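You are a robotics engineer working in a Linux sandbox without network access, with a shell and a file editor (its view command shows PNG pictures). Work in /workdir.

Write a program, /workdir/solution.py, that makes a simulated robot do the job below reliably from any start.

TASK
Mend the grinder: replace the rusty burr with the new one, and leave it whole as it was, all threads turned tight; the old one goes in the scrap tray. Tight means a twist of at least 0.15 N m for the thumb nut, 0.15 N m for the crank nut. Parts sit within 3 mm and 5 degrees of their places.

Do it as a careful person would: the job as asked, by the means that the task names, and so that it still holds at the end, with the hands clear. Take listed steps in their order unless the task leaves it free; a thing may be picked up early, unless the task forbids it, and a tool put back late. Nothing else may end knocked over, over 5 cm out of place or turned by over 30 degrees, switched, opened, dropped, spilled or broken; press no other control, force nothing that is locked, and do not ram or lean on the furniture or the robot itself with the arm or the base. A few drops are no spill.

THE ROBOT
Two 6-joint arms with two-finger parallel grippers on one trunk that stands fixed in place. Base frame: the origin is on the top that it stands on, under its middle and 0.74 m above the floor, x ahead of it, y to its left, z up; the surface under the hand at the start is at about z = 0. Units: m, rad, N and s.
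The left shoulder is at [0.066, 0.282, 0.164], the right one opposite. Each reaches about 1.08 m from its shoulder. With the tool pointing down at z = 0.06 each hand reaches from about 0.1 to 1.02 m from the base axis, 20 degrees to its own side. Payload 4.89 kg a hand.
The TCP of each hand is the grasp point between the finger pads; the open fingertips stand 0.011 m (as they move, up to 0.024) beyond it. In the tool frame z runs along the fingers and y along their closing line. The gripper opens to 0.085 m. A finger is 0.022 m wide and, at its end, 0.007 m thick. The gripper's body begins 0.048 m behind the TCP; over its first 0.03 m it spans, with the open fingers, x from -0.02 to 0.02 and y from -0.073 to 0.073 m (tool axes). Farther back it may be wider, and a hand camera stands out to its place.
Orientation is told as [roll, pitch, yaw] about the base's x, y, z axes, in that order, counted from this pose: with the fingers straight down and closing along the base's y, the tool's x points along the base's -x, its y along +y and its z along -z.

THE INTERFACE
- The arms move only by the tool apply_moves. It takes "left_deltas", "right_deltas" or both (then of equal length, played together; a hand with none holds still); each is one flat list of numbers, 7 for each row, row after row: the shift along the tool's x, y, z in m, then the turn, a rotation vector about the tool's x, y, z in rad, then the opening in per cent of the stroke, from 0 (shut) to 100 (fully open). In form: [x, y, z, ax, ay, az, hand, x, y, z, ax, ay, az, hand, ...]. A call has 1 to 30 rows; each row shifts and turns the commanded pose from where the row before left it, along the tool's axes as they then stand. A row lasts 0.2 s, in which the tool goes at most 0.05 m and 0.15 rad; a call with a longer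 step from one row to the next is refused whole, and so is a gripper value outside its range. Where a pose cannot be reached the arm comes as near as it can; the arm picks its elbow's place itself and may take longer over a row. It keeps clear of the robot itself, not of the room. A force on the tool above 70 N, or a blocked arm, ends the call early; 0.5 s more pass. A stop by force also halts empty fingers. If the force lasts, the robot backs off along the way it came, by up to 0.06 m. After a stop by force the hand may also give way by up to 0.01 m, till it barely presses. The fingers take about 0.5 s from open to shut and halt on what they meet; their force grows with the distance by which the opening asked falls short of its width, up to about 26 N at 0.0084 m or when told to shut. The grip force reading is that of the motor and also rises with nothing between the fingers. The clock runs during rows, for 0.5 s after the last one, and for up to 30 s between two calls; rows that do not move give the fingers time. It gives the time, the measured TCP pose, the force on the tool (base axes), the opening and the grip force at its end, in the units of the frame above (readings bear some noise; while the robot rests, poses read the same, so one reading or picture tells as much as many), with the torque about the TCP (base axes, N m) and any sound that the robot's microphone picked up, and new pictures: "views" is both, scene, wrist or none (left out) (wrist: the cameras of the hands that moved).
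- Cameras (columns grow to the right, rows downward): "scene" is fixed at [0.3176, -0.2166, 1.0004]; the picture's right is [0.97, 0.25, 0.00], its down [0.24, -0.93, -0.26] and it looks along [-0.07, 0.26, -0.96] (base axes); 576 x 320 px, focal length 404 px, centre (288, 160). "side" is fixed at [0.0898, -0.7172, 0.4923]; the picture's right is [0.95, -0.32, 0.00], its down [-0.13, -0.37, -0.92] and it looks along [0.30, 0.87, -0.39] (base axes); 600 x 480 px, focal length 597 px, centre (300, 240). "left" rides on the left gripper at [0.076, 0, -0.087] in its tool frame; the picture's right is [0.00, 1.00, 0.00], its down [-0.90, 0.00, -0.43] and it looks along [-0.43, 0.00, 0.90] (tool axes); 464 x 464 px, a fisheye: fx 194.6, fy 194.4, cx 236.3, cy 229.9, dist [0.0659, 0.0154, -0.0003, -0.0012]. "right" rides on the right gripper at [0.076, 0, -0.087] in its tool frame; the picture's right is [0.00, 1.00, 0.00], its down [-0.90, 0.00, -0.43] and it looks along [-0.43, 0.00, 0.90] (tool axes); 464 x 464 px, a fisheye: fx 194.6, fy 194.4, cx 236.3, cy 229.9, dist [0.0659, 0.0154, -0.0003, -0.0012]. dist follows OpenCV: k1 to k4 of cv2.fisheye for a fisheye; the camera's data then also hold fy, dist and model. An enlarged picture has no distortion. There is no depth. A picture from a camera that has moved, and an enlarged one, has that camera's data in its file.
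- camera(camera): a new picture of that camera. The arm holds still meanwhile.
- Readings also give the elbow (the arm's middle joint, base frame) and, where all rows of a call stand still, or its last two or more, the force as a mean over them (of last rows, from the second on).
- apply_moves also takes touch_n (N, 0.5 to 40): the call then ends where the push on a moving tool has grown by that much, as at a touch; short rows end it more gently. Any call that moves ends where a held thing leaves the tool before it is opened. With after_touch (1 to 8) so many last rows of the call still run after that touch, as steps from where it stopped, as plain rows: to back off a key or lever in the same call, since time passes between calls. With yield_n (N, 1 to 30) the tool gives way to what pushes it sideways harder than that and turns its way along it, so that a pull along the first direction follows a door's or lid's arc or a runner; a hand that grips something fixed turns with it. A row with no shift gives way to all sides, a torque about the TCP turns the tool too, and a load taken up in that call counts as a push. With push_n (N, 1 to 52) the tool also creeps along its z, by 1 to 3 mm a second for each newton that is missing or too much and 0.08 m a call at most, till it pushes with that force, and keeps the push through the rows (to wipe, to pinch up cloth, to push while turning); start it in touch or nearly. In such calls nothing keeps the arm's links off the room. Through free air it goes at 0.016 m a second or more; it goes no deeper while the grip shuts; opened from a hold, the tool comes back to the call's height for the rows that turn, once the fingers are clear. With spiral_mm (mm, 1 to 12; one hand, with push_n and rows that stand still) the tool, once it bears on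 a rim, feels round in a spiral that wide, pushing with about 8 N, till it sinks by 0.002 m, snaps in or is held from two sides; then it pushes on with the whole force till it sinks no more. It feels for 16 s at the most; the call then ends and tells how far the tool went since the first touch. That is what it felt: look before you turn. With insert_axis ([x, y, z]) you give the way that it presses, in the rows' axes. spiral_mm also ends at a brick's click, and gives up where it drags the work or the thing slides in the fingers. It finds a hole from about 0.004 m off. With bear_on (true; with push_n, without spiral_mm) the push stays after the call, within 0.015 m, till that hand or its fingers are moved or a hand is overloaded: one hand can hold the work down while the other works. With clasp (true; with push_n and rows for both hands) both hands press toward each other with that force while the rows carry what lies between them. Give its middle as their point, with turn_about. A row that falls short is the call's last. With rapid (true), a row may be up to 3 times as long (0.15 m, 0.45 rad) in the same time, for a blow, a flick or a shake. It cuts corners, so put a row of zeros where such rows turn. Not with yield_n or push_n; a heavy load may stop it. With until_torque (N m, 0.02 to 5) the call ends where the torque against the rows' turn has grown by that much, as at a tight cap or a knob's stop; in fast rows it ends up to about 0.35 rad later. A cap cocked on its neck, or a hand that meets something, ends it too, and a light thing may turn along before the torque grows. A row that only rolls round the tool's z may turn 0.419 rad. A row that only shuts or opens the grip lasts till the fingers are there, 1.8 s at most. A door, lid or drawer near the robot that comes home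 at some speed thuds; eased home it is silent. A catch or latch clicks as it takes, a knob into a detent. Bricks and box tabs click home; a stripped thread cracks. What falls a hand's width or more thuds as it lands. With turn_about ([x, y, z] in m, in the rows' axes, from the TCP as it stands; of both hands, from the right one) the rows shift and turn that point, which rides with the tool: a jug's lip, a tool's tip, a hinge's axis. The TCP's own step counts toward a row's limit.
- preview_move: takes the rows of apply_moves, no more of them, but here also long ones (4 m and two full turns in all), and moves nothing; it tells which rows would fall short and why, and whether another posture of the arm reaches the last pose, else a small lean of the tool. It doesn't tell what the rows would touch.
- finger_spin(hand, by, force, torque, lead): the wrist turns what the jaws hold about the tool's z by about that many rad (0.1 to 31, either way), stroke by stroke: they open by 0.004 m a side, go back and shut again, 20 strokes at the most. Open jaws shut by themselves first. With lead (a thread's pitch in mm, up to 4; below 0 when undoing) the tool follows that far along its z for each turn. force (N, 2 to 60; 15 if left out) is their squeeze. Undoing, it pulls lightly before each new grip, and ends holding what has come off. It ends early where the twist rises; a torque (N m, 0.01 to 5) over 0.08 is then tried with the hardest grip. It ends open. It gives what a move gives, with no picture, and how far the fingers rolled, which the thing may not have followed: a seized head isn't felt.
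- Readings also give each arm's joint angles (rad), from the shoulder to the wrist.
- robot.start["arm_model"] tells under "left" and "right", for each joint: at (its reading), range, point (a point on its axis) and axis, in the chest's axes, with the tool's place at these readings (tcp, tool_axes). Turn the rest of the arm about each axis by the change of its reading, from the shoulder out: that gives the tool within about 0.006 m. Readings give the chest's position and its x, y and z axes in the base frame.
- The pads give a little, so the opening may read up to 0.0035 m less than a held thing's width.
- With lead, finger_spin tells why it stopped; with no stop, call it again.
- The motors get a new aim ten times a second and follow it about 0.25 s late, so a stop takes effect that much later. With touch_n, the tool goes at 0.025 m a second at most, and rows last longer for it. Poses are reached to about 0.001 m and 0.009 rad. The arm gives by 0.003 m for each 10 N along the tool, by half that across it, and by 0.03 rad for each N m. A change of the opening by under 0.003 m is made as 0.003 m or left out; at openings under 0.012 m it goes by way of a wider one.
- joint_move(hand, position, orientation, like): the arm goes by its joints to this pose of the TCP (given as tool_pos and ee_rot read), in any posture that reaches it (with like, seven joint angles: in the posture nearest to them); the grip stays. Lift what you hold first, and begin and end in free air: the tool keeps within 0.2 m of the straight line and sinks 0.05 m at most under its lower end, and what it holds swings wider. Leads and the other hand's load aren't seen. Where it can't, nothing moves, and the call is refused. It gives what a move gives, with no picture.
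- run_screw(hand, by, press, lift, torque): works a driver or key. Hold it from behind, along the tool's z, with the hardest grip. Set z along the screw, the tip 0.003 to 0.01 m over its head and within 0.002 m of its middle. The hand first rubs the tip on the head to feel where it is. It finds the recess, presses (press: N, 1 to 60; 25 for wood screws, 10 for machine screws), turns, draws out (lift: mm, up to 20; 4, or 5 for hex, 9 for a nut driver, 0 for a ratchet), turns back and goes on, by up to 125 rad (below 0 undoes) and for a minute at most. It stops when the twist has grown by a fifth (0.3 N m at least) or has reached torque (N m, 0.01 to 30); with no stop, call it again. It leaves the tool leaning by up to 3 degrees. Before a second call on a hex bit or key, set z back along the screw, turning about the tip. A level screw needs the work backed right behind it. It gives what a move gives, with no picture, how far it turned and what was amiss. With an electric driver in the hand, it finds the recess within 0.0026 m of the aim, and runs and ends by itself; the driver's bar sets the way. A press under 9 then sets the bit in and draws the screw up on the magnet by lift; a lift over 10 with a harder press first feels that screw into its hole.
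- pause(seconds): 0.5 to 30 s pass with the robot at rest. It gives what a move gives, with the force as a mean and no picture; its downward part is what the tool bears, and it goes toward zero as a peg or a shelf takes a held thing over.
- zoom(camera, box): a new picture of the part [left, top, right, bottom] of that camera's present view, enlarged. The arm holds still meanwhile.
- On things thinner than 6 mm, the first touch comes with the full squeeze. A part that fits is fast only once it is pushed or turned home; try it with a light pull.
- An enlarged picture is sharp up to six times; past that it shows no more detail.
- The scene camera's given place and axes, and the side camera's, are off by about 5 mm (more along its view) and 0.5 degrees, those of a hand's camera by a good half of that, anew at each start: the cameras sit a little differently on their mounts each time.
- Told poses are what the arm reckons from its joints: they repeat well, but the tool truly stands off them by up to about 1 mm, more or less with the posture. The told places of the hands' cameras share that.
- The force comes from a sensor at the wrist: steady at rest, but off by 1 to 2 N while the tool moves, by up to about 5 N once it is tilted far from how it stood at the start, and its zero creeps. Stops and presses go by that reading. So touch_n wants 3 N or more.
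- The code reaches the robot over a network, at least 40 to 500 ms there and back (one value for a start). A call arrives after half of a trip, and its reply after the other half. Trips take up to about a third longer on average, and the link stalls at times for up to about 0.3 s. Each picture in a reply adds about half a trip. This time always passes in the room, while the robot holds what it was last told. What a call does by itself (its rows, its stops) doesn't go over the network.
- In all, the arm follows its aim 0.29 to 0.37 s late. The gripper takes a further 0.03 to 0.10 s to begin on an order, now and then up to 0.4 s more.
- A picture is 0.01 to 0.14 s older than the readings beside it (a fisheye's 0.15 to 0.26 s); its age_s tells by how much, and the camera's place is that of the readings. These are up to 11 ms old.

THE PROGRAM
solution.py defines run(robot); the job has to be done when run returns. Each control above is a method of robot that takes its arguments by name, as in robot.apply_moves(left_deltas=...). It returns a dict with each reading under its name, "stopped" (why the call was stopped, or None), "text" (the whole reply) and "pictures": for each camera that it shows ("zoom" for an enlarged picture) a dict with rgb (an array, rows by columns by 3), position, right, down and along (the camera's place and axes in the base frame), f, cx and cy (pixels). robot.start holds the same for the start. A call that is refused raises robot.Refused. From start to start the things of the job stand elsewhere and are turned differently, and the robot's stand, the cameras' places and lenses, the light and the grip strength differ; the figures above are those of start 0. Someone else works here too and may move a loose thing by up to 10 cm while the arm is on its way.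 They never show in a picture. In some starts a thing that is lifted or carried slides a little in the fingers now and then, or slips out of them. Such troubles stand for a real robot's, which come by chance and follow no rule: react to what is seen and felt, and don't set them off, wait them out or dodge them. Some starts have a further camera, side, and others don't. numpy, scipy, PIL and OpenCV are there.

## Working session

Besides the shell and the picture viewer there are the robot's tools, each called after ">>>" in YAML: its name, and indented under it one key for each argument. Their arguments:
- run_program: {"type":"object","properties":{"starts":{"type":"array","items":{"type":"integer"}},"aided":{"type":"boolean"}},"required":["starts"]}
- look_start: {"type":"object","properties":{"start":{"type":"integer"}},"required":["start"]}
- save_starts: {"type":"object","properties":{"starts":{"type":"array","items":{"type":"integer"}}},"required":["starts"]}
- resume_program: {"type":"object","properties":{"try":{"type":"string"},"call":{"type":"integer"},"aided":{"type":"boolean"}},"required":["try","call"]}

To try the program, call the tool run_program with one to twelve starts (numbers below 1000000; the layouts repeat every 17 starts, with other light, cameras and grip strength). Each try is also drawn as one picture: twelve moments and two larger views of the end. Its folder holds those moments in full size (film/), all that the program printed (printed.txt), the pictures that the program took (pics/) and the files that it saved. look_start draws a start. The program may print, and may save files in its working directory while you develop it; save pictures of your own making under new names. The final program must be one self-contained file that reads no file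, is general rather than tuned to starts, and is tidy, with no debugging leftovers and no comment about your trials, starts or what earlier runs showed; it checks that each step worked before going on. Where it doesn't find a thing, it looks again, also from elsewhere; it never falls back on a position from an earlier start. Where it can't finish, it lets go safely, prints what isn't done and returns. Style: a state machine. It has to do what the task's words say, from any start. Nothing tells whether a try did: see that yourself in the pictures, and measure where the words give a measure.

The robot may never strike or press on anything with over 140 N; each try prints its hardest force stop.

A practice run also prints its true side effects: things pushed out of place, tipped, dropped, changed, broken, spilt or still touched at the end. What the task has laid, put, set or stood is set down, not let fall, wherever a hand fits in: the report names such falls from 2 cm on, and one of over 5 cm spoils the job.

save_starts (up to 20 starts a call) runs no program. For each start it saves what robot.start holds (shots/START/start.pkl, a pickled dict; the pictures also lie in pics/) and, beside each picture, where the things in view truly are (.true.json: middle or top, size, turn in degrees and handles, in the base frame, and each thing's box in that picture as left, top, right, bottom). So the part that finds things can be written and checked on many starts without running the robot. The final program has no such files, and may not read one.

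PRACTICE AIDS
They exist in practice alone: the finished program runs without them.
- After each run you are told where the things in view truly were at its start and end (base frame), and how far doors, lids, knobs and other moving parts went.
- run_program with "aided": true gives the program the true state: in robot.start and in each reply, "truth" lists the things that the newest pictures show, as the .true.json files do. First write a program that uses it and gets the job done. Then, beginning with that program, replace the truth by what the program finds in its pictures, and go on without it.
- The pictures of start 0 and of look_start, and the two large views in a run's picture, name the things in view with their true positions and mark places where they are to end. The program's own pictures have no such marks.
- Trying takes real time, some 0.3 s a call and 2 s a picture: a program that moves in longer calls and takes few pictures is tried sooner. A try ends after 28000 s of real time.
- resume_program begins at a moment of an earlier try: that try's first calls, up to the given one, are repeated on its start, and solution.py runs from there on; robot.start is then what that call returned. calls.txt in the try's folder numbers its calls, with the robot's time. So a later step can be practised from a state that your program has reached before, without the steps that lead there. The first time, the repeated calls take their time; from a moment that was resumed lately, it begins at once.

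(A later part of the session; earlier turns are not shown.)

```bash
cd /workdir; wc -l src/*.py; cat dev/build.sh
```

```text
  153 src/10_head.py
  215 src/20_vision.py
   74 src/25_solids.py
  123 src/30_parts.py
  155 src/40_shape.py
  286 src/50_arm.py
   81 src/55_sight.py
  237 src/60_eyes.py
   77 src/63_grasps.py
  381 src/65_hands.py
  347 src/70_job.py
 2129 total
#!/bin/bash
# usage: build.sh [stop_at] [extra file]
cd /workdir; cat src/*.py dev/debug.py > solution.py; echo "STOP_AT = ${1:-999}" >> solution.py; [ -n "$2" ] && cat $2 >> solution.py; python3 -c "import solution" && wc -l solution.py
```

```bash
cd /workdir; cat src/70_job.py
```

```text
# ---------------------------------------------------------------- the job

class State(Enum):
    SURVEY = auto()
    CALIBRATE = auto()
    FIND_NEW_BURR = auto()
    PLAN = auto()
    UNDO_CRANK_NUT = auto()
    UNDO_THUMB_NUT = auto()
    LIFT_OFF = auto()
    SCRAP_OLD_BURR = auto()
    PUT_ON = auto()
    FIT_THUMB_NUT = auto()
    FIT_CRANK_NUT = auto()
    FINAL_CHECK = auto()
    RECOVER = auto()
    SEARCH = auto()
    STAND_UP = auto()
    GIVE_UP = auto()
    DONE = auto()


TAKING_OFF = {CRANK_NUT: State.UNDO_CRANK_NUT, CRANK: State.LIFT_OFF, THUMB_NUTS[0]: State.UNDO_THUMB_NUT,
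              THUMB_NUTS[1]: State.UNDO_THUMB_NUT, HOPPER: State.LIFT_OFF, NEW_BURR: State.LIFT_OFF}
PUTTING_ON = {NEW_BURR: State.PUT_ON, HOPPER: State.PUT_ON, THUMB_NUTS[0]: State.FIT_THUMB_NUT,
              THUMB_NUTS[1]: State.FIT_THUMB_NUT, CRANK: State.PUT_ON, CRANK_NUT: State.FIT_CRANK_NUT}
HELD_DOWN_BY = {CRANK: {CRANK_NUT}, HOPPER: {CRANK, *NUTS}, OLD_BURR: {HOPPER, CRANK, *NUTS}, NEW_BURR: {HOPPER, CRANK, *NUTS}}
MOST_TROUBLES, MOST_TROUBLES_IN_A_ROW, MOST_REGRASPS = 24, 6, 10


class Job:
    """The state machine. Each state's method does its step, checks it and returns the next state."""

    def __init__(self, robot):
        self.link, self.scene = Link(robot), Scene()
        self.poses, self.mounted = self.scene.poses, self.scene.mounted
        self.arms = self.left, self.right = [Arm(self.link, self.scene, side) for side in ('left', 'right')]
        self.left.other, self.right.other = self.right, self.left
        self.eyes = Eyes(self.scene, self.arms)
        self.hands = Hands(self.scene, self.arms, self.eyes)
        self.state, self.part = State.SURVEY, None
        self.crank_turn = None      # how the crank pointed at first, from the box's bar
        self.lost = {}              # parts to look for, with their last known poses
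        self.fallen = set()         # parts that have to be stood up in a free place
        self.askew = set()          # mounted parts that have to come off again
        self.out_of_reach = set()   # parts that cannot be got at while the hopper is on
        self.tight = set()
        self.troubles = []
        self.regrasps = 0

    def run(self):
        while self.state is not State.DONE:
            self.step()

    def step(self):
        try:
            self.state = getattr(self, self.state.name.lower())()
        except Trouble as trouble:
            print(f'{self.state.name}: {trouble}')
            self.troubles.append(self.part)
            spent = len(self.troubles) >= MOST_TROUBLES or self.troubles.count(self.part) >= MOST_TROUBLES_IN_A_ROW
            self.state = State.GIVE_UP if spent else State.RECOVER

    # getting to know the table

    def survey(self):
        self.eyes.survey()
        self.eyes.locate_crank(self.left)
        return State.CALIBRATE

    def calibrate(self):
        for arm in (self.right, self.left):
            self.eyes.calibrate(arm)
        self.eyes.locate_crank(self.left)
        return State.FIND_NEW_BURR

    def find_new_burr(self):
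        self.eyes.locate(BOARD)
        if not self.eyes.hunt(NEW_BURR, self.poses[BOARD].p):
            raise Trouble('the new burr is nowhere to be seen')
        self.take_stock(NEW_BURR)
        self.crank_turn = self.poses[CRANK].yaw - self.poses[BOX].yaw
        return State.PLAN

    def plan(self):
        """Choose the next step, and the part that it is for, from how things stand."""
        if HOPPER not in self.mounted:
            self.out_of_reach.clear()
        must_go = self.askew | ({OLD_BURR} & self.mounted) | ({HOPPER} if self.out_of_reach else set())
        must_go = must_go.union(*(HELD_DOWN_BY.get(part, ()) for part in must_go)) & self.mounted
        steps = [(State.SEARCH, part) for part in self.lost if part not in self.out_of_reach]
        steps += [(State.STAND_UP, part) for part in self.fallen - self.out_of_reach]
        steps += [(state, part) for part, state in TAKING_OFF.items() if part in must_go]
        steps += [(State.SCRAP_OLD_BURR, OLD_BURR)] * (not self.scrapped())
        steps += [(state, part) for part, state in PUTTING_ON.items() if not self.fitted(part)]
        state, self.part = steps[0] if steps else (State.FINAL_CHECK, None)
        return state

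    def scrapped(self):
        pose = self.poses.get(OLD_BURR)
        return (pose is not None and OLD_BURR.foot(pose) < TRAY_FLOOR + 0.008
                and self.scene.over(TRAY, pose.apply(OLD_BURR.middle), -0.012))

    def fitted(self, part):
        return part in self.mounted and part not in self.askew and (part in self.tight or part not in NUTS)

    # taking apart

    def undo_crank_nut(self):
        self.eyes.locate_crank(self.left)
        self.tight.discard(CRANK_NUT)
        self.secure_crank()
        self.hands.unscrew(self.left, CRANK_NUT)
        self.hands.free_knob()
        return self.put_aside(self.left)

    def undo_thumb_nut(self):
        arm, _ = self.hands.plan(self.part, self.poses[self.part], [])
        self.eyes.locate(BOX, arm)
        self.tight.discard(self.part)
        self.hands.unscrew(arm, self.part)
        return self.put_aside(arm)

    def lift_off(self):
        return self.put_aside(self.take_from_spindle([]))

    def scrap_old_burr(self):
        self.eyes.locate(TRAY)
        places = self.hands.destinations(OLD_BURR)
        arm = self.take_from_spindle(places) if OLD_BURR in self.mounted else self.fetch(*self.prepare())
        places.sort(key=lambda place: arm.effort(arm.carrying_to(place)))
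        self.hands.set_down(arm, choose(places, lambda place: self.hands.work_room(arm, OLD_BURR, arm.hold.inverse(), place),
                                        'way to the tray'))
        return State.PLAN

    def take_from_spindle(self, destinations):
        part = self.part
        arm, _ = self.hands.plan(part, self.poses[part], destinations)
        if part in BURRS:
            self.eyes.locate_spindle(arm)
            self.poses[part] = Pose.upright(at_height(self.poses[SPINDLE].p, self.poses[part].p[2]), self.poses[SPINDLE].yaw)
        else:
            self.eyes.locate(BOX, arm)
        arm, grasp = self.hands.plan(part, self.poses[part], destinations)
        self.hands.pick(arm, part, grasp, part.width, look=part not in BURRS)
        return arm

    def put_aside(self, arm):
        self.askew.discard(self.part)
        self.hands.park(arm)
        return State.PLAN

    def secure_crank(self):
        """Have the right hand hold the knob, after swinging the crank round to it if need be."""
        yaw = self.hands.knob_yaw()
        if abs(wrap(self.poses[CRANK].yaw - yaw)) > 0.25 or self.hands.knob_room(self.poses[CRANK].yaw) < 0.002:
            if CRANK_NUT not in self.mounted:
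                self.askew.add(CRANK)
                raise Trouble('the crank points where its knob cannot be held')
            self.hands.swing_crank(yaw)
        self.hands.hold_knob()

    # putting together

    def prepare(self):
        """The arm and grasp for a loose part; one that cannot be gripped where it lies is moved first."""
        part = self.part
        if part in BURRS and not self.eyes.inspect(part, self.poses[part]):
            raise Trouble(f'the {part.name} is not where it was')
        try:
            return self.hands.plan(part, self.poses[part], self.hands.destinations(part))
        except NoRoom:
            self.fallen.add(part)
            raise

    def fetch(self, arm, grasp):
        self.hands.pick(arm, self.part, grasp, self.part.width)
        return arm

    def put_on(self):
        """The new burr, the hopper or the crank goes down over the spindle."""
        part = self.part
        self.eyes.locate_spindle(self.left)
        arm, grasp = self.prepare()
        if arm is self.right:
            self.eyes.locate_spindle(arm)
        seat = max(self.hands.destinations(part), key=lambda seat: self.hands.work_room(arm, part, grasp, seat))
        self.hands.insert(self.fetch(arm, grasp), seat, self.scene.entry(part))
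        if part is CRANK:
            turn = wrap(self.hands.knob_yaw() - seat.yaw)
            if abs(turn) > 0.15:
                arm.follow([arm.carrying_to(self.poses[CRANK].spun(turn * share)) for share in np.linspace(0.1, 1, 10)])
            self.eyes.point_crank(self.poses[CRANK].yaw)
        return self.check_seat(arm)

    def fit_thumb_nut(self):
        self.eyes.locate(BOX)
        arm = self.bring_nut()
        self.hands.screw_tight(arm, self.part)
        return self.check_seat(arm)

    def fit_crank_nut(self):
        self.eyes.locate_crank(self.left)
        if CRANK_NUT not in self.mounted:
            self.prepare()
        self.secure_crank()
        self.hands.screw_tight(self.bring_nut(), CRANK_NUT)
        state = self.check_seat(self.left)
        self.hands.free_knob()
        return state

    def bring_nut(self):
        """End with the fingers round the nut on its screw, ready for a stroke; returns the arm."""
        nut_ = self.part
        if nut_ in self.mounted:
            arm, _ = self.hands.plan(nut_, self.poses[nut_], [])
            self.hands.approach_nut(arm, nut_, self.hands.sector(arm, nut_)[1] / 2)
        else:
            arm, grasp = self.prepare()
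            seat = self.eyes.locate_screw(arm, nut_)
            self.hands.start_nut(self.fetch(arm, grasp), seat)
        return arm

    def check_seat(self, arm):
        part = self.part
        if part in NUTS:
            self.tight.add(part)
        self.hands.let_go(arm, part)
        if not self.scene.seated(part):
            raise Trouble(f'the {part.name} does not seem to be home')
        return State.PLAN

    def final_check(self):
        """Turn the crank back to where it pointed, see that all is in place, and take the hands away."""
        self.eyes.locate_crank(self.left)
        for _ in range(3):
            if abs(wrap(self.poses[BOX].yaw + self.crank_turn - self.poses[CRANK].yaw)) > 0.06:
                self.hands.swing_crank(self.poses[BOX].yaw + self.crank_turn)
        self.eyes.locate(TRAY)
        self.part = OLD_BURR
        if not (self.eyes.inspect(OLD_BURR, self.poses[OLD_BURR]) and self.scrapped()):
            raise Trouble('the rusty burr is not seen in the tray')
        for arm in self.arms:
            arm.travel(arm.station)
        print('The grinder is mended.')
        return State.DONE

    # when something has gone wrong

    def come_away(self):
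        for arm in self.arms:
            self.hands.come_away(arm)
            arm.station = HOMES[arm.side]

    def recover(self):
        """Get clear, set down what is still held, and else look for the part that was being worked on."""
        self.come_away()
        if self.crank_turn is None:
            return State.SURVEY
        holder = next((arm for arm in self.arms if arm.load), None)
        if holder:
            self.hands.park(holder)
        elif self.part in self.poses:
            self.lost[self.part] = self.poses[self.part]
            if self.part not in self.mounted:
                del self.poses[self.part]
        self.eyes.locate(BOX)
        if holder:
            self.take_stock(self.part)
        return State.PLAN

    def search(self):
        part = self.part
        last, seat = self.poses.get(part, self.lost[part]), self.scene.seat(part)
        guesses = [last] if part.foot(last) < 0.03 or part in self.mounted else []
        if flat_distance(last.p, seat.p) < 0.04 and part not in self.mounted:
            guesses.append(nearest_twin(seat, last, part.period))
        if any(self.eyes.inspect(part, guess) for guess in guesses) or self.eyes.hunt(part, last.apply(part.middle)):
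            del self.lost[part]
            self.take_stock(part)
        elif HOPPER in self.mounted and part in NUTS:
            self.mounted.discard(part)
            self.poses.pop(part, None)
            self.out_of_reach.add(part)
        else:
            raise Trouble(f'the {part.name} is nowhere to be seen')
        return State.PLAN

    def take_stock(self, part):
        """Note what has to be done about a part, from the pose that it was last seen in."""
        pose = self.poses[part]
        self.askew.discard(part)
        if self.scene.hangs(part, pose):
            self.mounted.add(part)
            self.fallen.discard(part)
            if part in NUTS and part not in self.tight:
                self.scene.turns[part] = np.clip(THREAD_TURNS - (pose.p[2] - self.scene.seat(part).p[2]) / PITCH, 0, THREAD_TURNS)
            if not self.scene.seated(part) or self.troubles.count(part) >= 3:
                self.askew.add(part)
        else:
            self.mounted.discard(part)
            self.tight.discard(part)
            if (pose.tilt > 0.55 or part.foot(pose) > 0.03) and not (part is OLD_BURR and self.scrapped()):
                self.fallen.add(part)

    def stand_up(self):
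        part = self.part
        self.regrasps += 1
        if self.regrasps > MOST_REGRASPS:
            return State.GIVE_UP
        try:
            self.hands.stand_up(part)
        except NoRoom:
            if HOPPER not in self.mounted or any(arm.load for arm in self.arms):
                raise
            self.out_of_reach.add(part)
            self.lost[part] = self.poses[part]
            return State.PLAN
        self.fallen.discard(part)
        if self.poses[part].tilt > 0.1:
            self.lost[part] = self.poses.pop(part)
        return State.PLAN

    def give_up(self):
        """Set down what is held, take the hands away and say what is left to do."""
        try:
            self.come_away()
            for arm in self.arms:
                if arm.load:
                    self.hands.park(arm)
            for arm in self.arms:
                arm.travel(arm.station)
        except Trouble as trouble:
            print(f'GIVE_UP: {trouble}')
            for arm in self.arms:
                if arm.load:
                    self.hands.lay_down(arm)
        left = ['the rusty burr is not in the scrap tray'] * (not self.scrapped())
        left += [f'the {part.name} is not fitted' for part in PUTTING_ON if not self.fitted(part)]
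        print('Not done: ' + '; '.join(left or ['the final check']))
        return State.DONE


def run(robot):
    Job(robot).run()
```

```bash
cd /workdir; cat src/65_hands.py
```

```text
# ---------------------------------------------------------------- handling

SPOTS = [vec(x, y, 0) for x in np.arange(0.1, 0.61, 0.025) for y in np.arange(-0.4, 0.41, 0.025)]
KNOB_LEAN, KNOB_YAWS = -1.13, -0.96 + 0.17 * vec(0, -1, 1, -2, 2, -3, 3, -4, 4, -5, -6, -7)
CRANK_NUT_STROKE, THUMB_NUT_STROKE = 5.6, 1.24
PROOF_TWIST, FIRM_TWIST = 0.18, 0.34


class Hands:
    """Plans and makes the moves that handle the parts."""

    def __init__(self, scene, arms, eyes):
        self.scene, self.poses, self.eyes = scene, scene.poses, eyes
        self.arms = self.left, self.right = arms
        self.sectors = {}

    # planning

    def hand_at(self, part, pose, grasp, span):
        """The tool's pose for a grasp, raised if the fingertips would meet what the part lies on."""
        tool = pose @ grasp
        if part in self.scene.mounted:
            return tool
        lowest = min(lowest_fingertip(tool, span) - 0.001, lowest_fingertip(tool, span + FINGER_PLAY) - 0.002)
        return tool.shifted(UP * max(0.0, part.foot(pose) - lowest))

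    def sector(self, arm, nut_):
        """The widest range of yaws in which the hand has room on a mounted nut: (middle, span).

        At a thumb nut the fingers have to close roughly along the hopper's rim.
        """
        seat = self.scene.seat(nut_)
        if nut_ is CRANK_NUT:
            return arm.neutral_yaw(seat.p), CRANK_NUT_STROKE * (arm is self.left)
        key = arm, nut_, *np.round(seat.p, 2)
        if key not in self.sectors:
            below = set(self.poses) - {SPINDLE, LEAFLET}
            runs = [[0.0]]
            for side in (math.pi, 0):
                yaws = around(seat.yaw + side, THUMB_NUT_STROKE / 2, 17)
                groups = itertools.groupby(yaws, lambda yaw: arm.room([on_nut(nut_, seat, yaw)], 0.035, below) > 0.005)
                runs += [list(run) for free, run in groups if free]
            run = max(runs, key=len)
            self.sectors[key] = (run[0] + run[-1]) / 2, run[-1] - run[0]
        return self.sectors[key]

    def pick_room(self, arm, part, pose, grasp, span):
        tool = self.hand_at(part, pose, grasp, span)
        if math.dist(tool.p, (pose @ grasp).p) > 0.005:
            return -1.0
        return arm.room([tool, tool.backed(0.04), tool.shifted(UP * 0.03)], span + FINGER_PLAY, [part])

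    def work_room(self, arm, part, grasp, pose):
        """The clearance for a hand that puts a part on or takes it off at that pose; for a nut, by the stroke."""
        if part in NUTS:
            return 0.021 * self.sector(arm, part)[1]
        way = self.scene.entry(part) + 0.02 if self.scene.hangs(part, pose) else 0.04
        tools = [(pose @ grasp).shifted(UP * z) for z in np.linspace(0, way, 3)]
        return arm.room(tools, part.width + 0.012, [part, TRAY, *self.scene.mounted])

    def destinations(self, part):
        if part is OLD_BURR:
            return [part.lying(rotation(UP * yaw), at_height(self.poses[TRAY].p, TRAY_FLOOR)) for yaw in turns(TURN, 16)]
        seat = self.scene.seat(part)
        if part is CRANK:
            return [nearest_twin(seat, Pose.upright(seat.p, KNOB_YAWS[0]), TURN / 4)]
        return [seat.spun(yaw) for yaw in turns(TURN, 4 if part is NEW_BURR else 1)]

    def plan(self, part, pose, destinations, ample=0.025):
        """The arm and grasp with room to take the part at that pose and to bring it to one of the destinations."""
        def room(option):
            arm, grasp = option
            if self.scene.hangs(part, pose):
                taking = self.work_room(arm, part, grasp, pose)
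            else:
                taking = self.pick_room(arm, part, pose, grasp, part.width)
            if taking < 0 or not destinations:
                return taking
            return min(taking, max(self.work_room(arm, part, grasp, place) for place in destinations))

        options = [(arm, grasp) for arm in (self.arms[::-1] if part is OLD_BURR else self.arms)
                   for grasp in sorted(usual_grasps(part), key=lambda grasp: arm.effort(pose @ grasp))]
        return choose(options, room, f'way to grip the {part.name}', ample)

    def free_place(self, arm, part, grasp, span, axes):
        """A pose on the table with those axes, at any yaw, where the hand can leave the part and take it again."""
        start = self.poses[part].apply(part.middle)
        outward = 1 if arm is self.left else -1
        spots = sorted(SPOTS, key=lambda spot: flat_distance(spot, start) - 0.2 * np.clip(outward * (spot - start)[1], -0.1, 0.1))
        attitudes = [part.lying(rotation(UP * 0.52 * step) @ axes, np.zeros(3)) for step in (0, 1, -1, 2, -2, 3, -3, 4, -4, 6)]
        burr_room = placed(NEW_BURR.spheres, self.poses[NEW_BURR]) if NEW_BURR in self.poses and part is not NEW_BURR else NOTHING

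        def room(pose):
            spheres = placed(part.spheres, pose)
            free = min(self.scene.room(spheres, [part]) - 0.015, gap(spheres, FIXTURES) - 0.07, gap(spheres, burr_room) - 0.07)
            if free > 0.004:
                tool = (pose @ grasp).shifted(UP * 0.004)
                free = min(free, arm.room([tool, tool.backed(0.05)], span + 0.03, [part]) - 0.01)
            if free > 0.004 and pose.tilt < 0.1:
                try:
                    self.plan(part, pose, self.destinations(part), 0.008)
                except NoRoom:
                    return -1.0
            return free

        return choose((attitude.shifted(spot) for spot in spots for attitude in attitudes), room,
                      f'free place for the {part.name}', ample=0.018)

    # picking up and setting down

    def approach(self, arm, part, grasp, span, look=True):
        """Hover by the part, measure it again, and bring the open fingers round it."""
        arm.open(span + FINGER_PLAY)
        tool = self.hand_at(part, self.poses[part], grasp, span)
        arm.travel(choose((tool.backed(back) for back in (0.04, 0.055, 0.07, 0.09, 0.12)), arm.room_to_pass,
                          f'way to the {part.name}', ample=ROUTE_MARGIN, least=0.0))
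        if look:
            self.eyes.sight(arm, part)
            tool = self.hand_at(part, self.poses[part], grasp, span)
        arm.reach(tool.backed(0.024 if part in BURRS else 0.016))
        if not arm.feel(tool, step=0.004, force=6):
            arm.reach(tool)
        elif math.dist(arm.pose.p, tool.p) < 0.003:
            arm.move(arm.aim.backed(0.002))
        else:
            raise Trouble(f'the fingers met something at the {part.name}')

    def lift(self, arm, part):
        """Lift the gripped part, warily while it is on the spindle or on its stud."""
        way = 0.0
        if part in self.scene.mounted:
            way = max(0.0, self.scene.seat(part).p[2] + self.scene.entry(part) - self.poses[part].p[2]) + 0.004
        arm.take(part)
        start = arm.aim
        if way and arm.feel(start.shifted(UP * way), step=0.004, force=9):
            arm.check_load()
            raise Trouble(f'the {part.name} does not come free')
        arm.move(start.shifted(UP * (way + 0.016)), 0.012)

    def pick(self, arm, part, grasp, span, look=True):
        self.approach(arm, part, grasp, span, look)
        arm.grip(part, span)
        self.lift(arm, part)

    def lower(self, arm, pose, step):
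        """Lower the load toward a pose till it bears; returns how far above that pose it has stopped."""
        arm.feel(arm.carrying_to(pose.shifted(-UP * 0.002)), step, force=5)
        arm.check_load()
        return self.poses[arm.load].p[2] - pose.p[2]

    def let_go(self, arm, part):
        """Open, draw back, and see how the part stands."""
        arm.open(arm.span + 0.014)
        arm.move(arm.aim.backed(0.045), 0.015)
        self.eyes.sight(arm, part, LOOSE)

    def set_down(self, arm, pose):
        part = arm.load
        arm.travel(arm.carrying_to(pose.shifted(UP * (0.03 if self.scene.over(TRAY, pose.p) else 0.018))))
        self.eyes.measure_load(arm)
        arm.reach(arm.carrying_to(pose.shifted(UP * 0.007)))
        if self.lower(arm, pose, 0.001) > 0.0045:
            self.eyes.measure_load(arm)
            if self.poses[part].p[2] - pose.p[2] > 0.006:
                self.poses[Thing('obstacle', None, part.spheres)] = pose
                raise Trouble(f'the {part.name} met something before it stood')
        self.poses[part] = pose
        self.let_go(arm, part)
        seen = self.poses[part]
        if pose.tilt < 0.02 and seen.tilt < 0.1 and part is not CRANK:
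            self.poses[part] = Pose.upright(at_height(seen.p, pose.p[2]), seen.yaw)

    def lay_down(self, arm):
        """As a last resort: straight down till the load bears, and let go."""
        try:
            arm.feel(Pose(at_height(arm.aim.p, 0.02), arm.aim.R), step=0.005, force=6)
            arm.open(arm.span + 0.014)
            arm.move(arm.aim.backed(0.06))
        except Trouble as trouble:
            print(f'Letting go: {trouble}')

    def park(self, arm):
        """Set the load down on a free patch of the table, lying as it is held."""
        part, pose = arm.load, self.poses[arm.load]
        rest = min(part.rests, key=lambda axes: abs(math.acos(axes[2, 2]) - pose.tilt))
        tilt = 0.0 if pose.tilt < 0.7 else math.acos(rest[2, 2])
        axes = swing(pose.axis, heading(bearing(pose.axis)) * math.sin(tilt) + UP * math.cos(tilt)) @ pose.R
        self.set_down(arm, self.free_place(arm, part, arm.hold.inverse(), arm.span, axes))

    def stand_up(self, part):
        """Bring a part that lies badly to a free patch: upright if one grasp can do that, else on its side."""
        pose, span = self.poses[part], part.handle[-1]
        for tilt in (0.0, math.acos(part.rests[1][2, 2]), math.acos(part.rests[-1][2, 2])):
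            options = [(arm, grasp, axes) for grasp, axes in righting_grasps(part, pose, tilt) for arm in self.arms
                       if self.pick_room(arm, part, pose, grasp, span) > 0.004]
            for arm, grasp, axes in options[:8]:
                try:
                    place = self.free_place(arm, part, grasp, span, axes)
                except NoRoom:
                    continue
                self.pick(arm, part, grasp, span)
                self.set_down(arm, place)
                return
        raise NoRoom(f'there is no way to take up the {part.name}')

    def insert(self, arm, seat, entry):
        """Lower the load onto its seat from that height above it, feeling for the way if it catches."""
        part = arm.load
        arm.travel(arm.carrying_to(seat.shifted(UP * (entry + 0.022))))
        self.eyes.measure_load(arm)
        arm.reach(arm.carrying_to(seat.shifted(UP * (entry + 0.005))))
        twist = 0.015 if part is HOPPER else 0.05
        targets = [seat, seat]
        for size in (1, 2):
            targets += [seat.spun(side * size * twist) for side in (1, -1) if part not in NUTS]
            targets += [seat.shifted(0.001 * size * heading(turn)) for turn in turns(TURN, 6)]
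        unloaded, nudge = arm.force(), np.zeros(3)
        for attempt, target in enumerate(targets):
            if attempt:
                arm.rise(0.003)
                if attempt % 4 == 1:
                    self.eyes.measure_load(arm)
                arm.reach(arm.carrying_to(target.shifted(nudge + UP * (self.poses[part].p[2] - seat.p[2]))))
                push = at_height(arm.force() - unloaded, 0)
                if np.linalg.norm(push) > 2.5:
                    nudge = nudge + 0.0015 * unit(push)
                    arm.move(arm.aim.shifted(0.0015 * unit(push)))
            if self.lower(arm, target.shifted(nudge), 0.002) < 0.0018:
                self.scene.mounted.add(part)
                return
        raise Trouble(f'the {part.name} does not go onto its seat')

    def come_away(self, arm):
        """Get clear of things after a trouble. A load that is still in the fingers, and free, stays there."""
        part = arm.load
        if part and arm.holds():
            if self.scene.hangs(part, self.poses[part]):
                self.scene.mounted.add(part)
            try:
                return self.lift(arm, part)
            except Trouble:
                self.scene.mounted.add(part)
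        arm.open(max(arm.width, arm.reading('opening') + 0.012))
        if arm.room([arm.aim], working=False) < ROUTE_MARGIN:
            arm.feel(arm.aim.backed(0.06), step=0.005, force=12)

    # the crank as a handle on the spindle

    def swing_crank(self, yaw):
        """Turn the crank to point that way, by its nut and only the way that tightens it."""
        angle = (self.poses[CRANK].yaw - yaw) % TURN
        count = math.ceil(angle / CRANK_NUT_STROKE)
        self.approach_nut(self.left, CRANK_NUT, angle / count / 2)
        for stroke in range(count):
            if stroke:
                self.left.roll(angle / count)
            self.left.grip(CRANK_NUT)
            self.left.roll(-angle / count, rate=0.25)
            self.left.open(CRANK_NUT.width + 0.01)
        self.left.rise(0.045)
        self.eyes.locate_crank(self.left)

    def knob_pose(self, yaw):
        return tool_pose(at_height(self.poses[SPINDLE].p + heading(yaw) * 0.088, 0.216), yaw + math.pi, KNOB_LEAN)

    def knob_room(self, yaw):
        """The clearance for the right hand at the knob, while the left one is at the crank nut."""
        pose = self.knob_pose(yaw)
        self.left.station = on_nut(CRANK_NUT, self.scene.seat(CRANK_NUT), self.sector(self.left, CRANK_NUT)[0])
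        room = self.right.room([pose, pose.backed(0.06)], 0.045, [CRANK])
        self.left.station = HOMES['left']
        return room

    def knob_yaw(self):
        return choose(KNOB_YAWS, self.knob_room, 'way to hold the knob', ample=0.02)

    def hold_knob(self):
        """The right fingers go round the knob, so that the spindle cannot turn."""
        pose = self.knob_pose(self.poses[CRANK].yaw)
        self.right.open(0.05)
        self.right.travel(pose.backed(0.06))
        self.right.move(pose.backed(0.03))
        if self.right.feel(pose, step=0.005, force=8):
            raise Trouble('the right fingers met something at the knob')
        self.right.open(0.027)
        self.right.station = pose

    def free_knob(self):
        self.right.open(0.05)
        self.right.move(self.right.aim.backed(0.06), 0.015)
        self.right.station = HOMES['right']

    # threads

    def approach_nut(self, arm, nut_, turn):
        """Bring the open fingers round a mounted nut, turned that far from the middle of their stroke."""
        pose = self.poses[nut_] = Pose.upright(self.poses[nut_].p)
        first = turn if nut_ is CRANK_NUT else 0.0
        self.approach(arm, nut_, pose.inverse() @ on_nut(nut_, pose, self.sector(arm, nut_)[0] + first), nut_.width)
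        if first != turn:
            arm.roll(turn, width=nut_.width + 0.008)

    def nut_height(self, nut_):
        return self.scene.seat(nut_).p[2] + PITCH * np.clip(THREAD_TURNS - self.scene.turns[nut_], 0, THREAD_TURNS)

    def stroke(self, arm, nut_, angle, rate=0.4, **stops):
        """Grip the nut and turn it anticlockwise, following its thread; returns how far, and whether it resisted."""
        start, before = arm.aim, self.nut_height(nut_)
        self.scene.turns[nut_] -= angle / TURN
        rise = self.nut_height(nut_) - before
        if stops:
            arm.grip(nut_)
            arm.rest()
        arm.span = nut_.width
        resisted = arm.roll(angle, rise, rate, None if stops else 0.0, **stops) is not None
        done = wrap(tool_yaw(arm.aim) - tool_yaw(start) - angle / 2) + angle / 2
        self.scene.turns[nut_] += (angle - done) / TURN
        self.poses[nut_] = Pose.upright(at_height(self.poses[nut_].p, self.nut_height(nut_)))
        arm.check_grip(nut_)
        return done, resisted

    def turn_back(self, arm, nut_, angle):
        arm.roll_open(-angle, self.nut_height(nut_) + GRIP_HEIGHTS[nut_], nut_.width + 0.008)

    def comes_free(self, arm):
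        """Pull lightly on the gripped nut; if the thread still holds it, go back."""
        start, before = arm.aim, arm.force()[2]
        for rise, limit in ((0.003, 3.0), (0.007, 2.0)):
            arm.move(start.shifted(UP * rise), 0.001)
            if before - arm.force()[2] > limit:
                arm.move(start, 0.002)
                return False
        return True

    def unscrew(self, arm, nut_):
        """Turn a nut off stroke by stroke, and lift it away."""
        _, span = self.sector(arm, nut_)
        self.approach_nut(arm, nut_, -span / 2)
        due = -0.3
        while self.scene.turns[nut_] > -7:
            done, _ = self.stroke(arm, nut_, span)
            if self.scene.turns[nut_] <= due:
                if self.comes_free(arm):
                    self.scene.turns[nut_] = 0.0
                    self.poses[nut_] = Pose.upright(arm.pose.p - UP * GRIP_HEIGHTS[nut_])
                    self.lift(arm, nut_)
                    return arm.roll(-span / 2) if nut_ in THUMB_NUTS else None
                due = self.scene.turns[nut_] - 0.7
            self.turn_back(arm, nut_, done)
        raise Trouble(f'the {nut_.name} does not come off')

    def start_nut(self, arm, seat):
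        """Put the held nut onto the start of its thread, and take a fresh grip for the first stroke."""
        nut_ = arm.load
        middle, span = self.sector(arm, nut_)
        yaw = middle + span / 2 * (nut_ is CRANK_NUT)
        held = Pose.upright(seat.p + UP * PITCH * THREAD_TURNS, self.poses[nut_].yaw)
        self.insert(arm, held.spun(yaw - tool_yaw(arm.aim)), 0.006)
        arm.load, self.scene.turns[nut_] = None, 0.0
        if nut_ in THUMB_NUTS:
            self.turn_back(arm, nut_, -span / 2)

    def screw_tight(self, arm, nut_):
        """Run a nut down, then give it firm strokes till it has resisted the proof twist three times."""
        _, span = self.sector(arm, nut_)
        while (to_go := (THREAD_TURNS - 0.3 - self.scene.turns[nut_]) * TURN) > 0.1:
            done, resisted = self.stroke(arm, nut_, -min(span, to_go), until_torque=FIRM_TWIST)
            self.turn_back(arm, nut_, done)
            if resisted:
                break
        proofs = 0
        for _ in range(round(14 / min(span, 0.7))):
            self.turn_back(arm, nut_, self.stroke(arm, nut_, -min(span, 0.7), 0.08, until_torque=FIRM_TWIST)[0])
            done, resisted = self.stroke(arm, nut_, -min(span, 0.4), 0.06, until_torque=PROOF_TWIST)
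            proofs += resisted
            if proofs == 3:
                return
            self.turn_back(arm, nut_, done)
        raise Trouble(f'the {nut_.name} does not grow tight')
```

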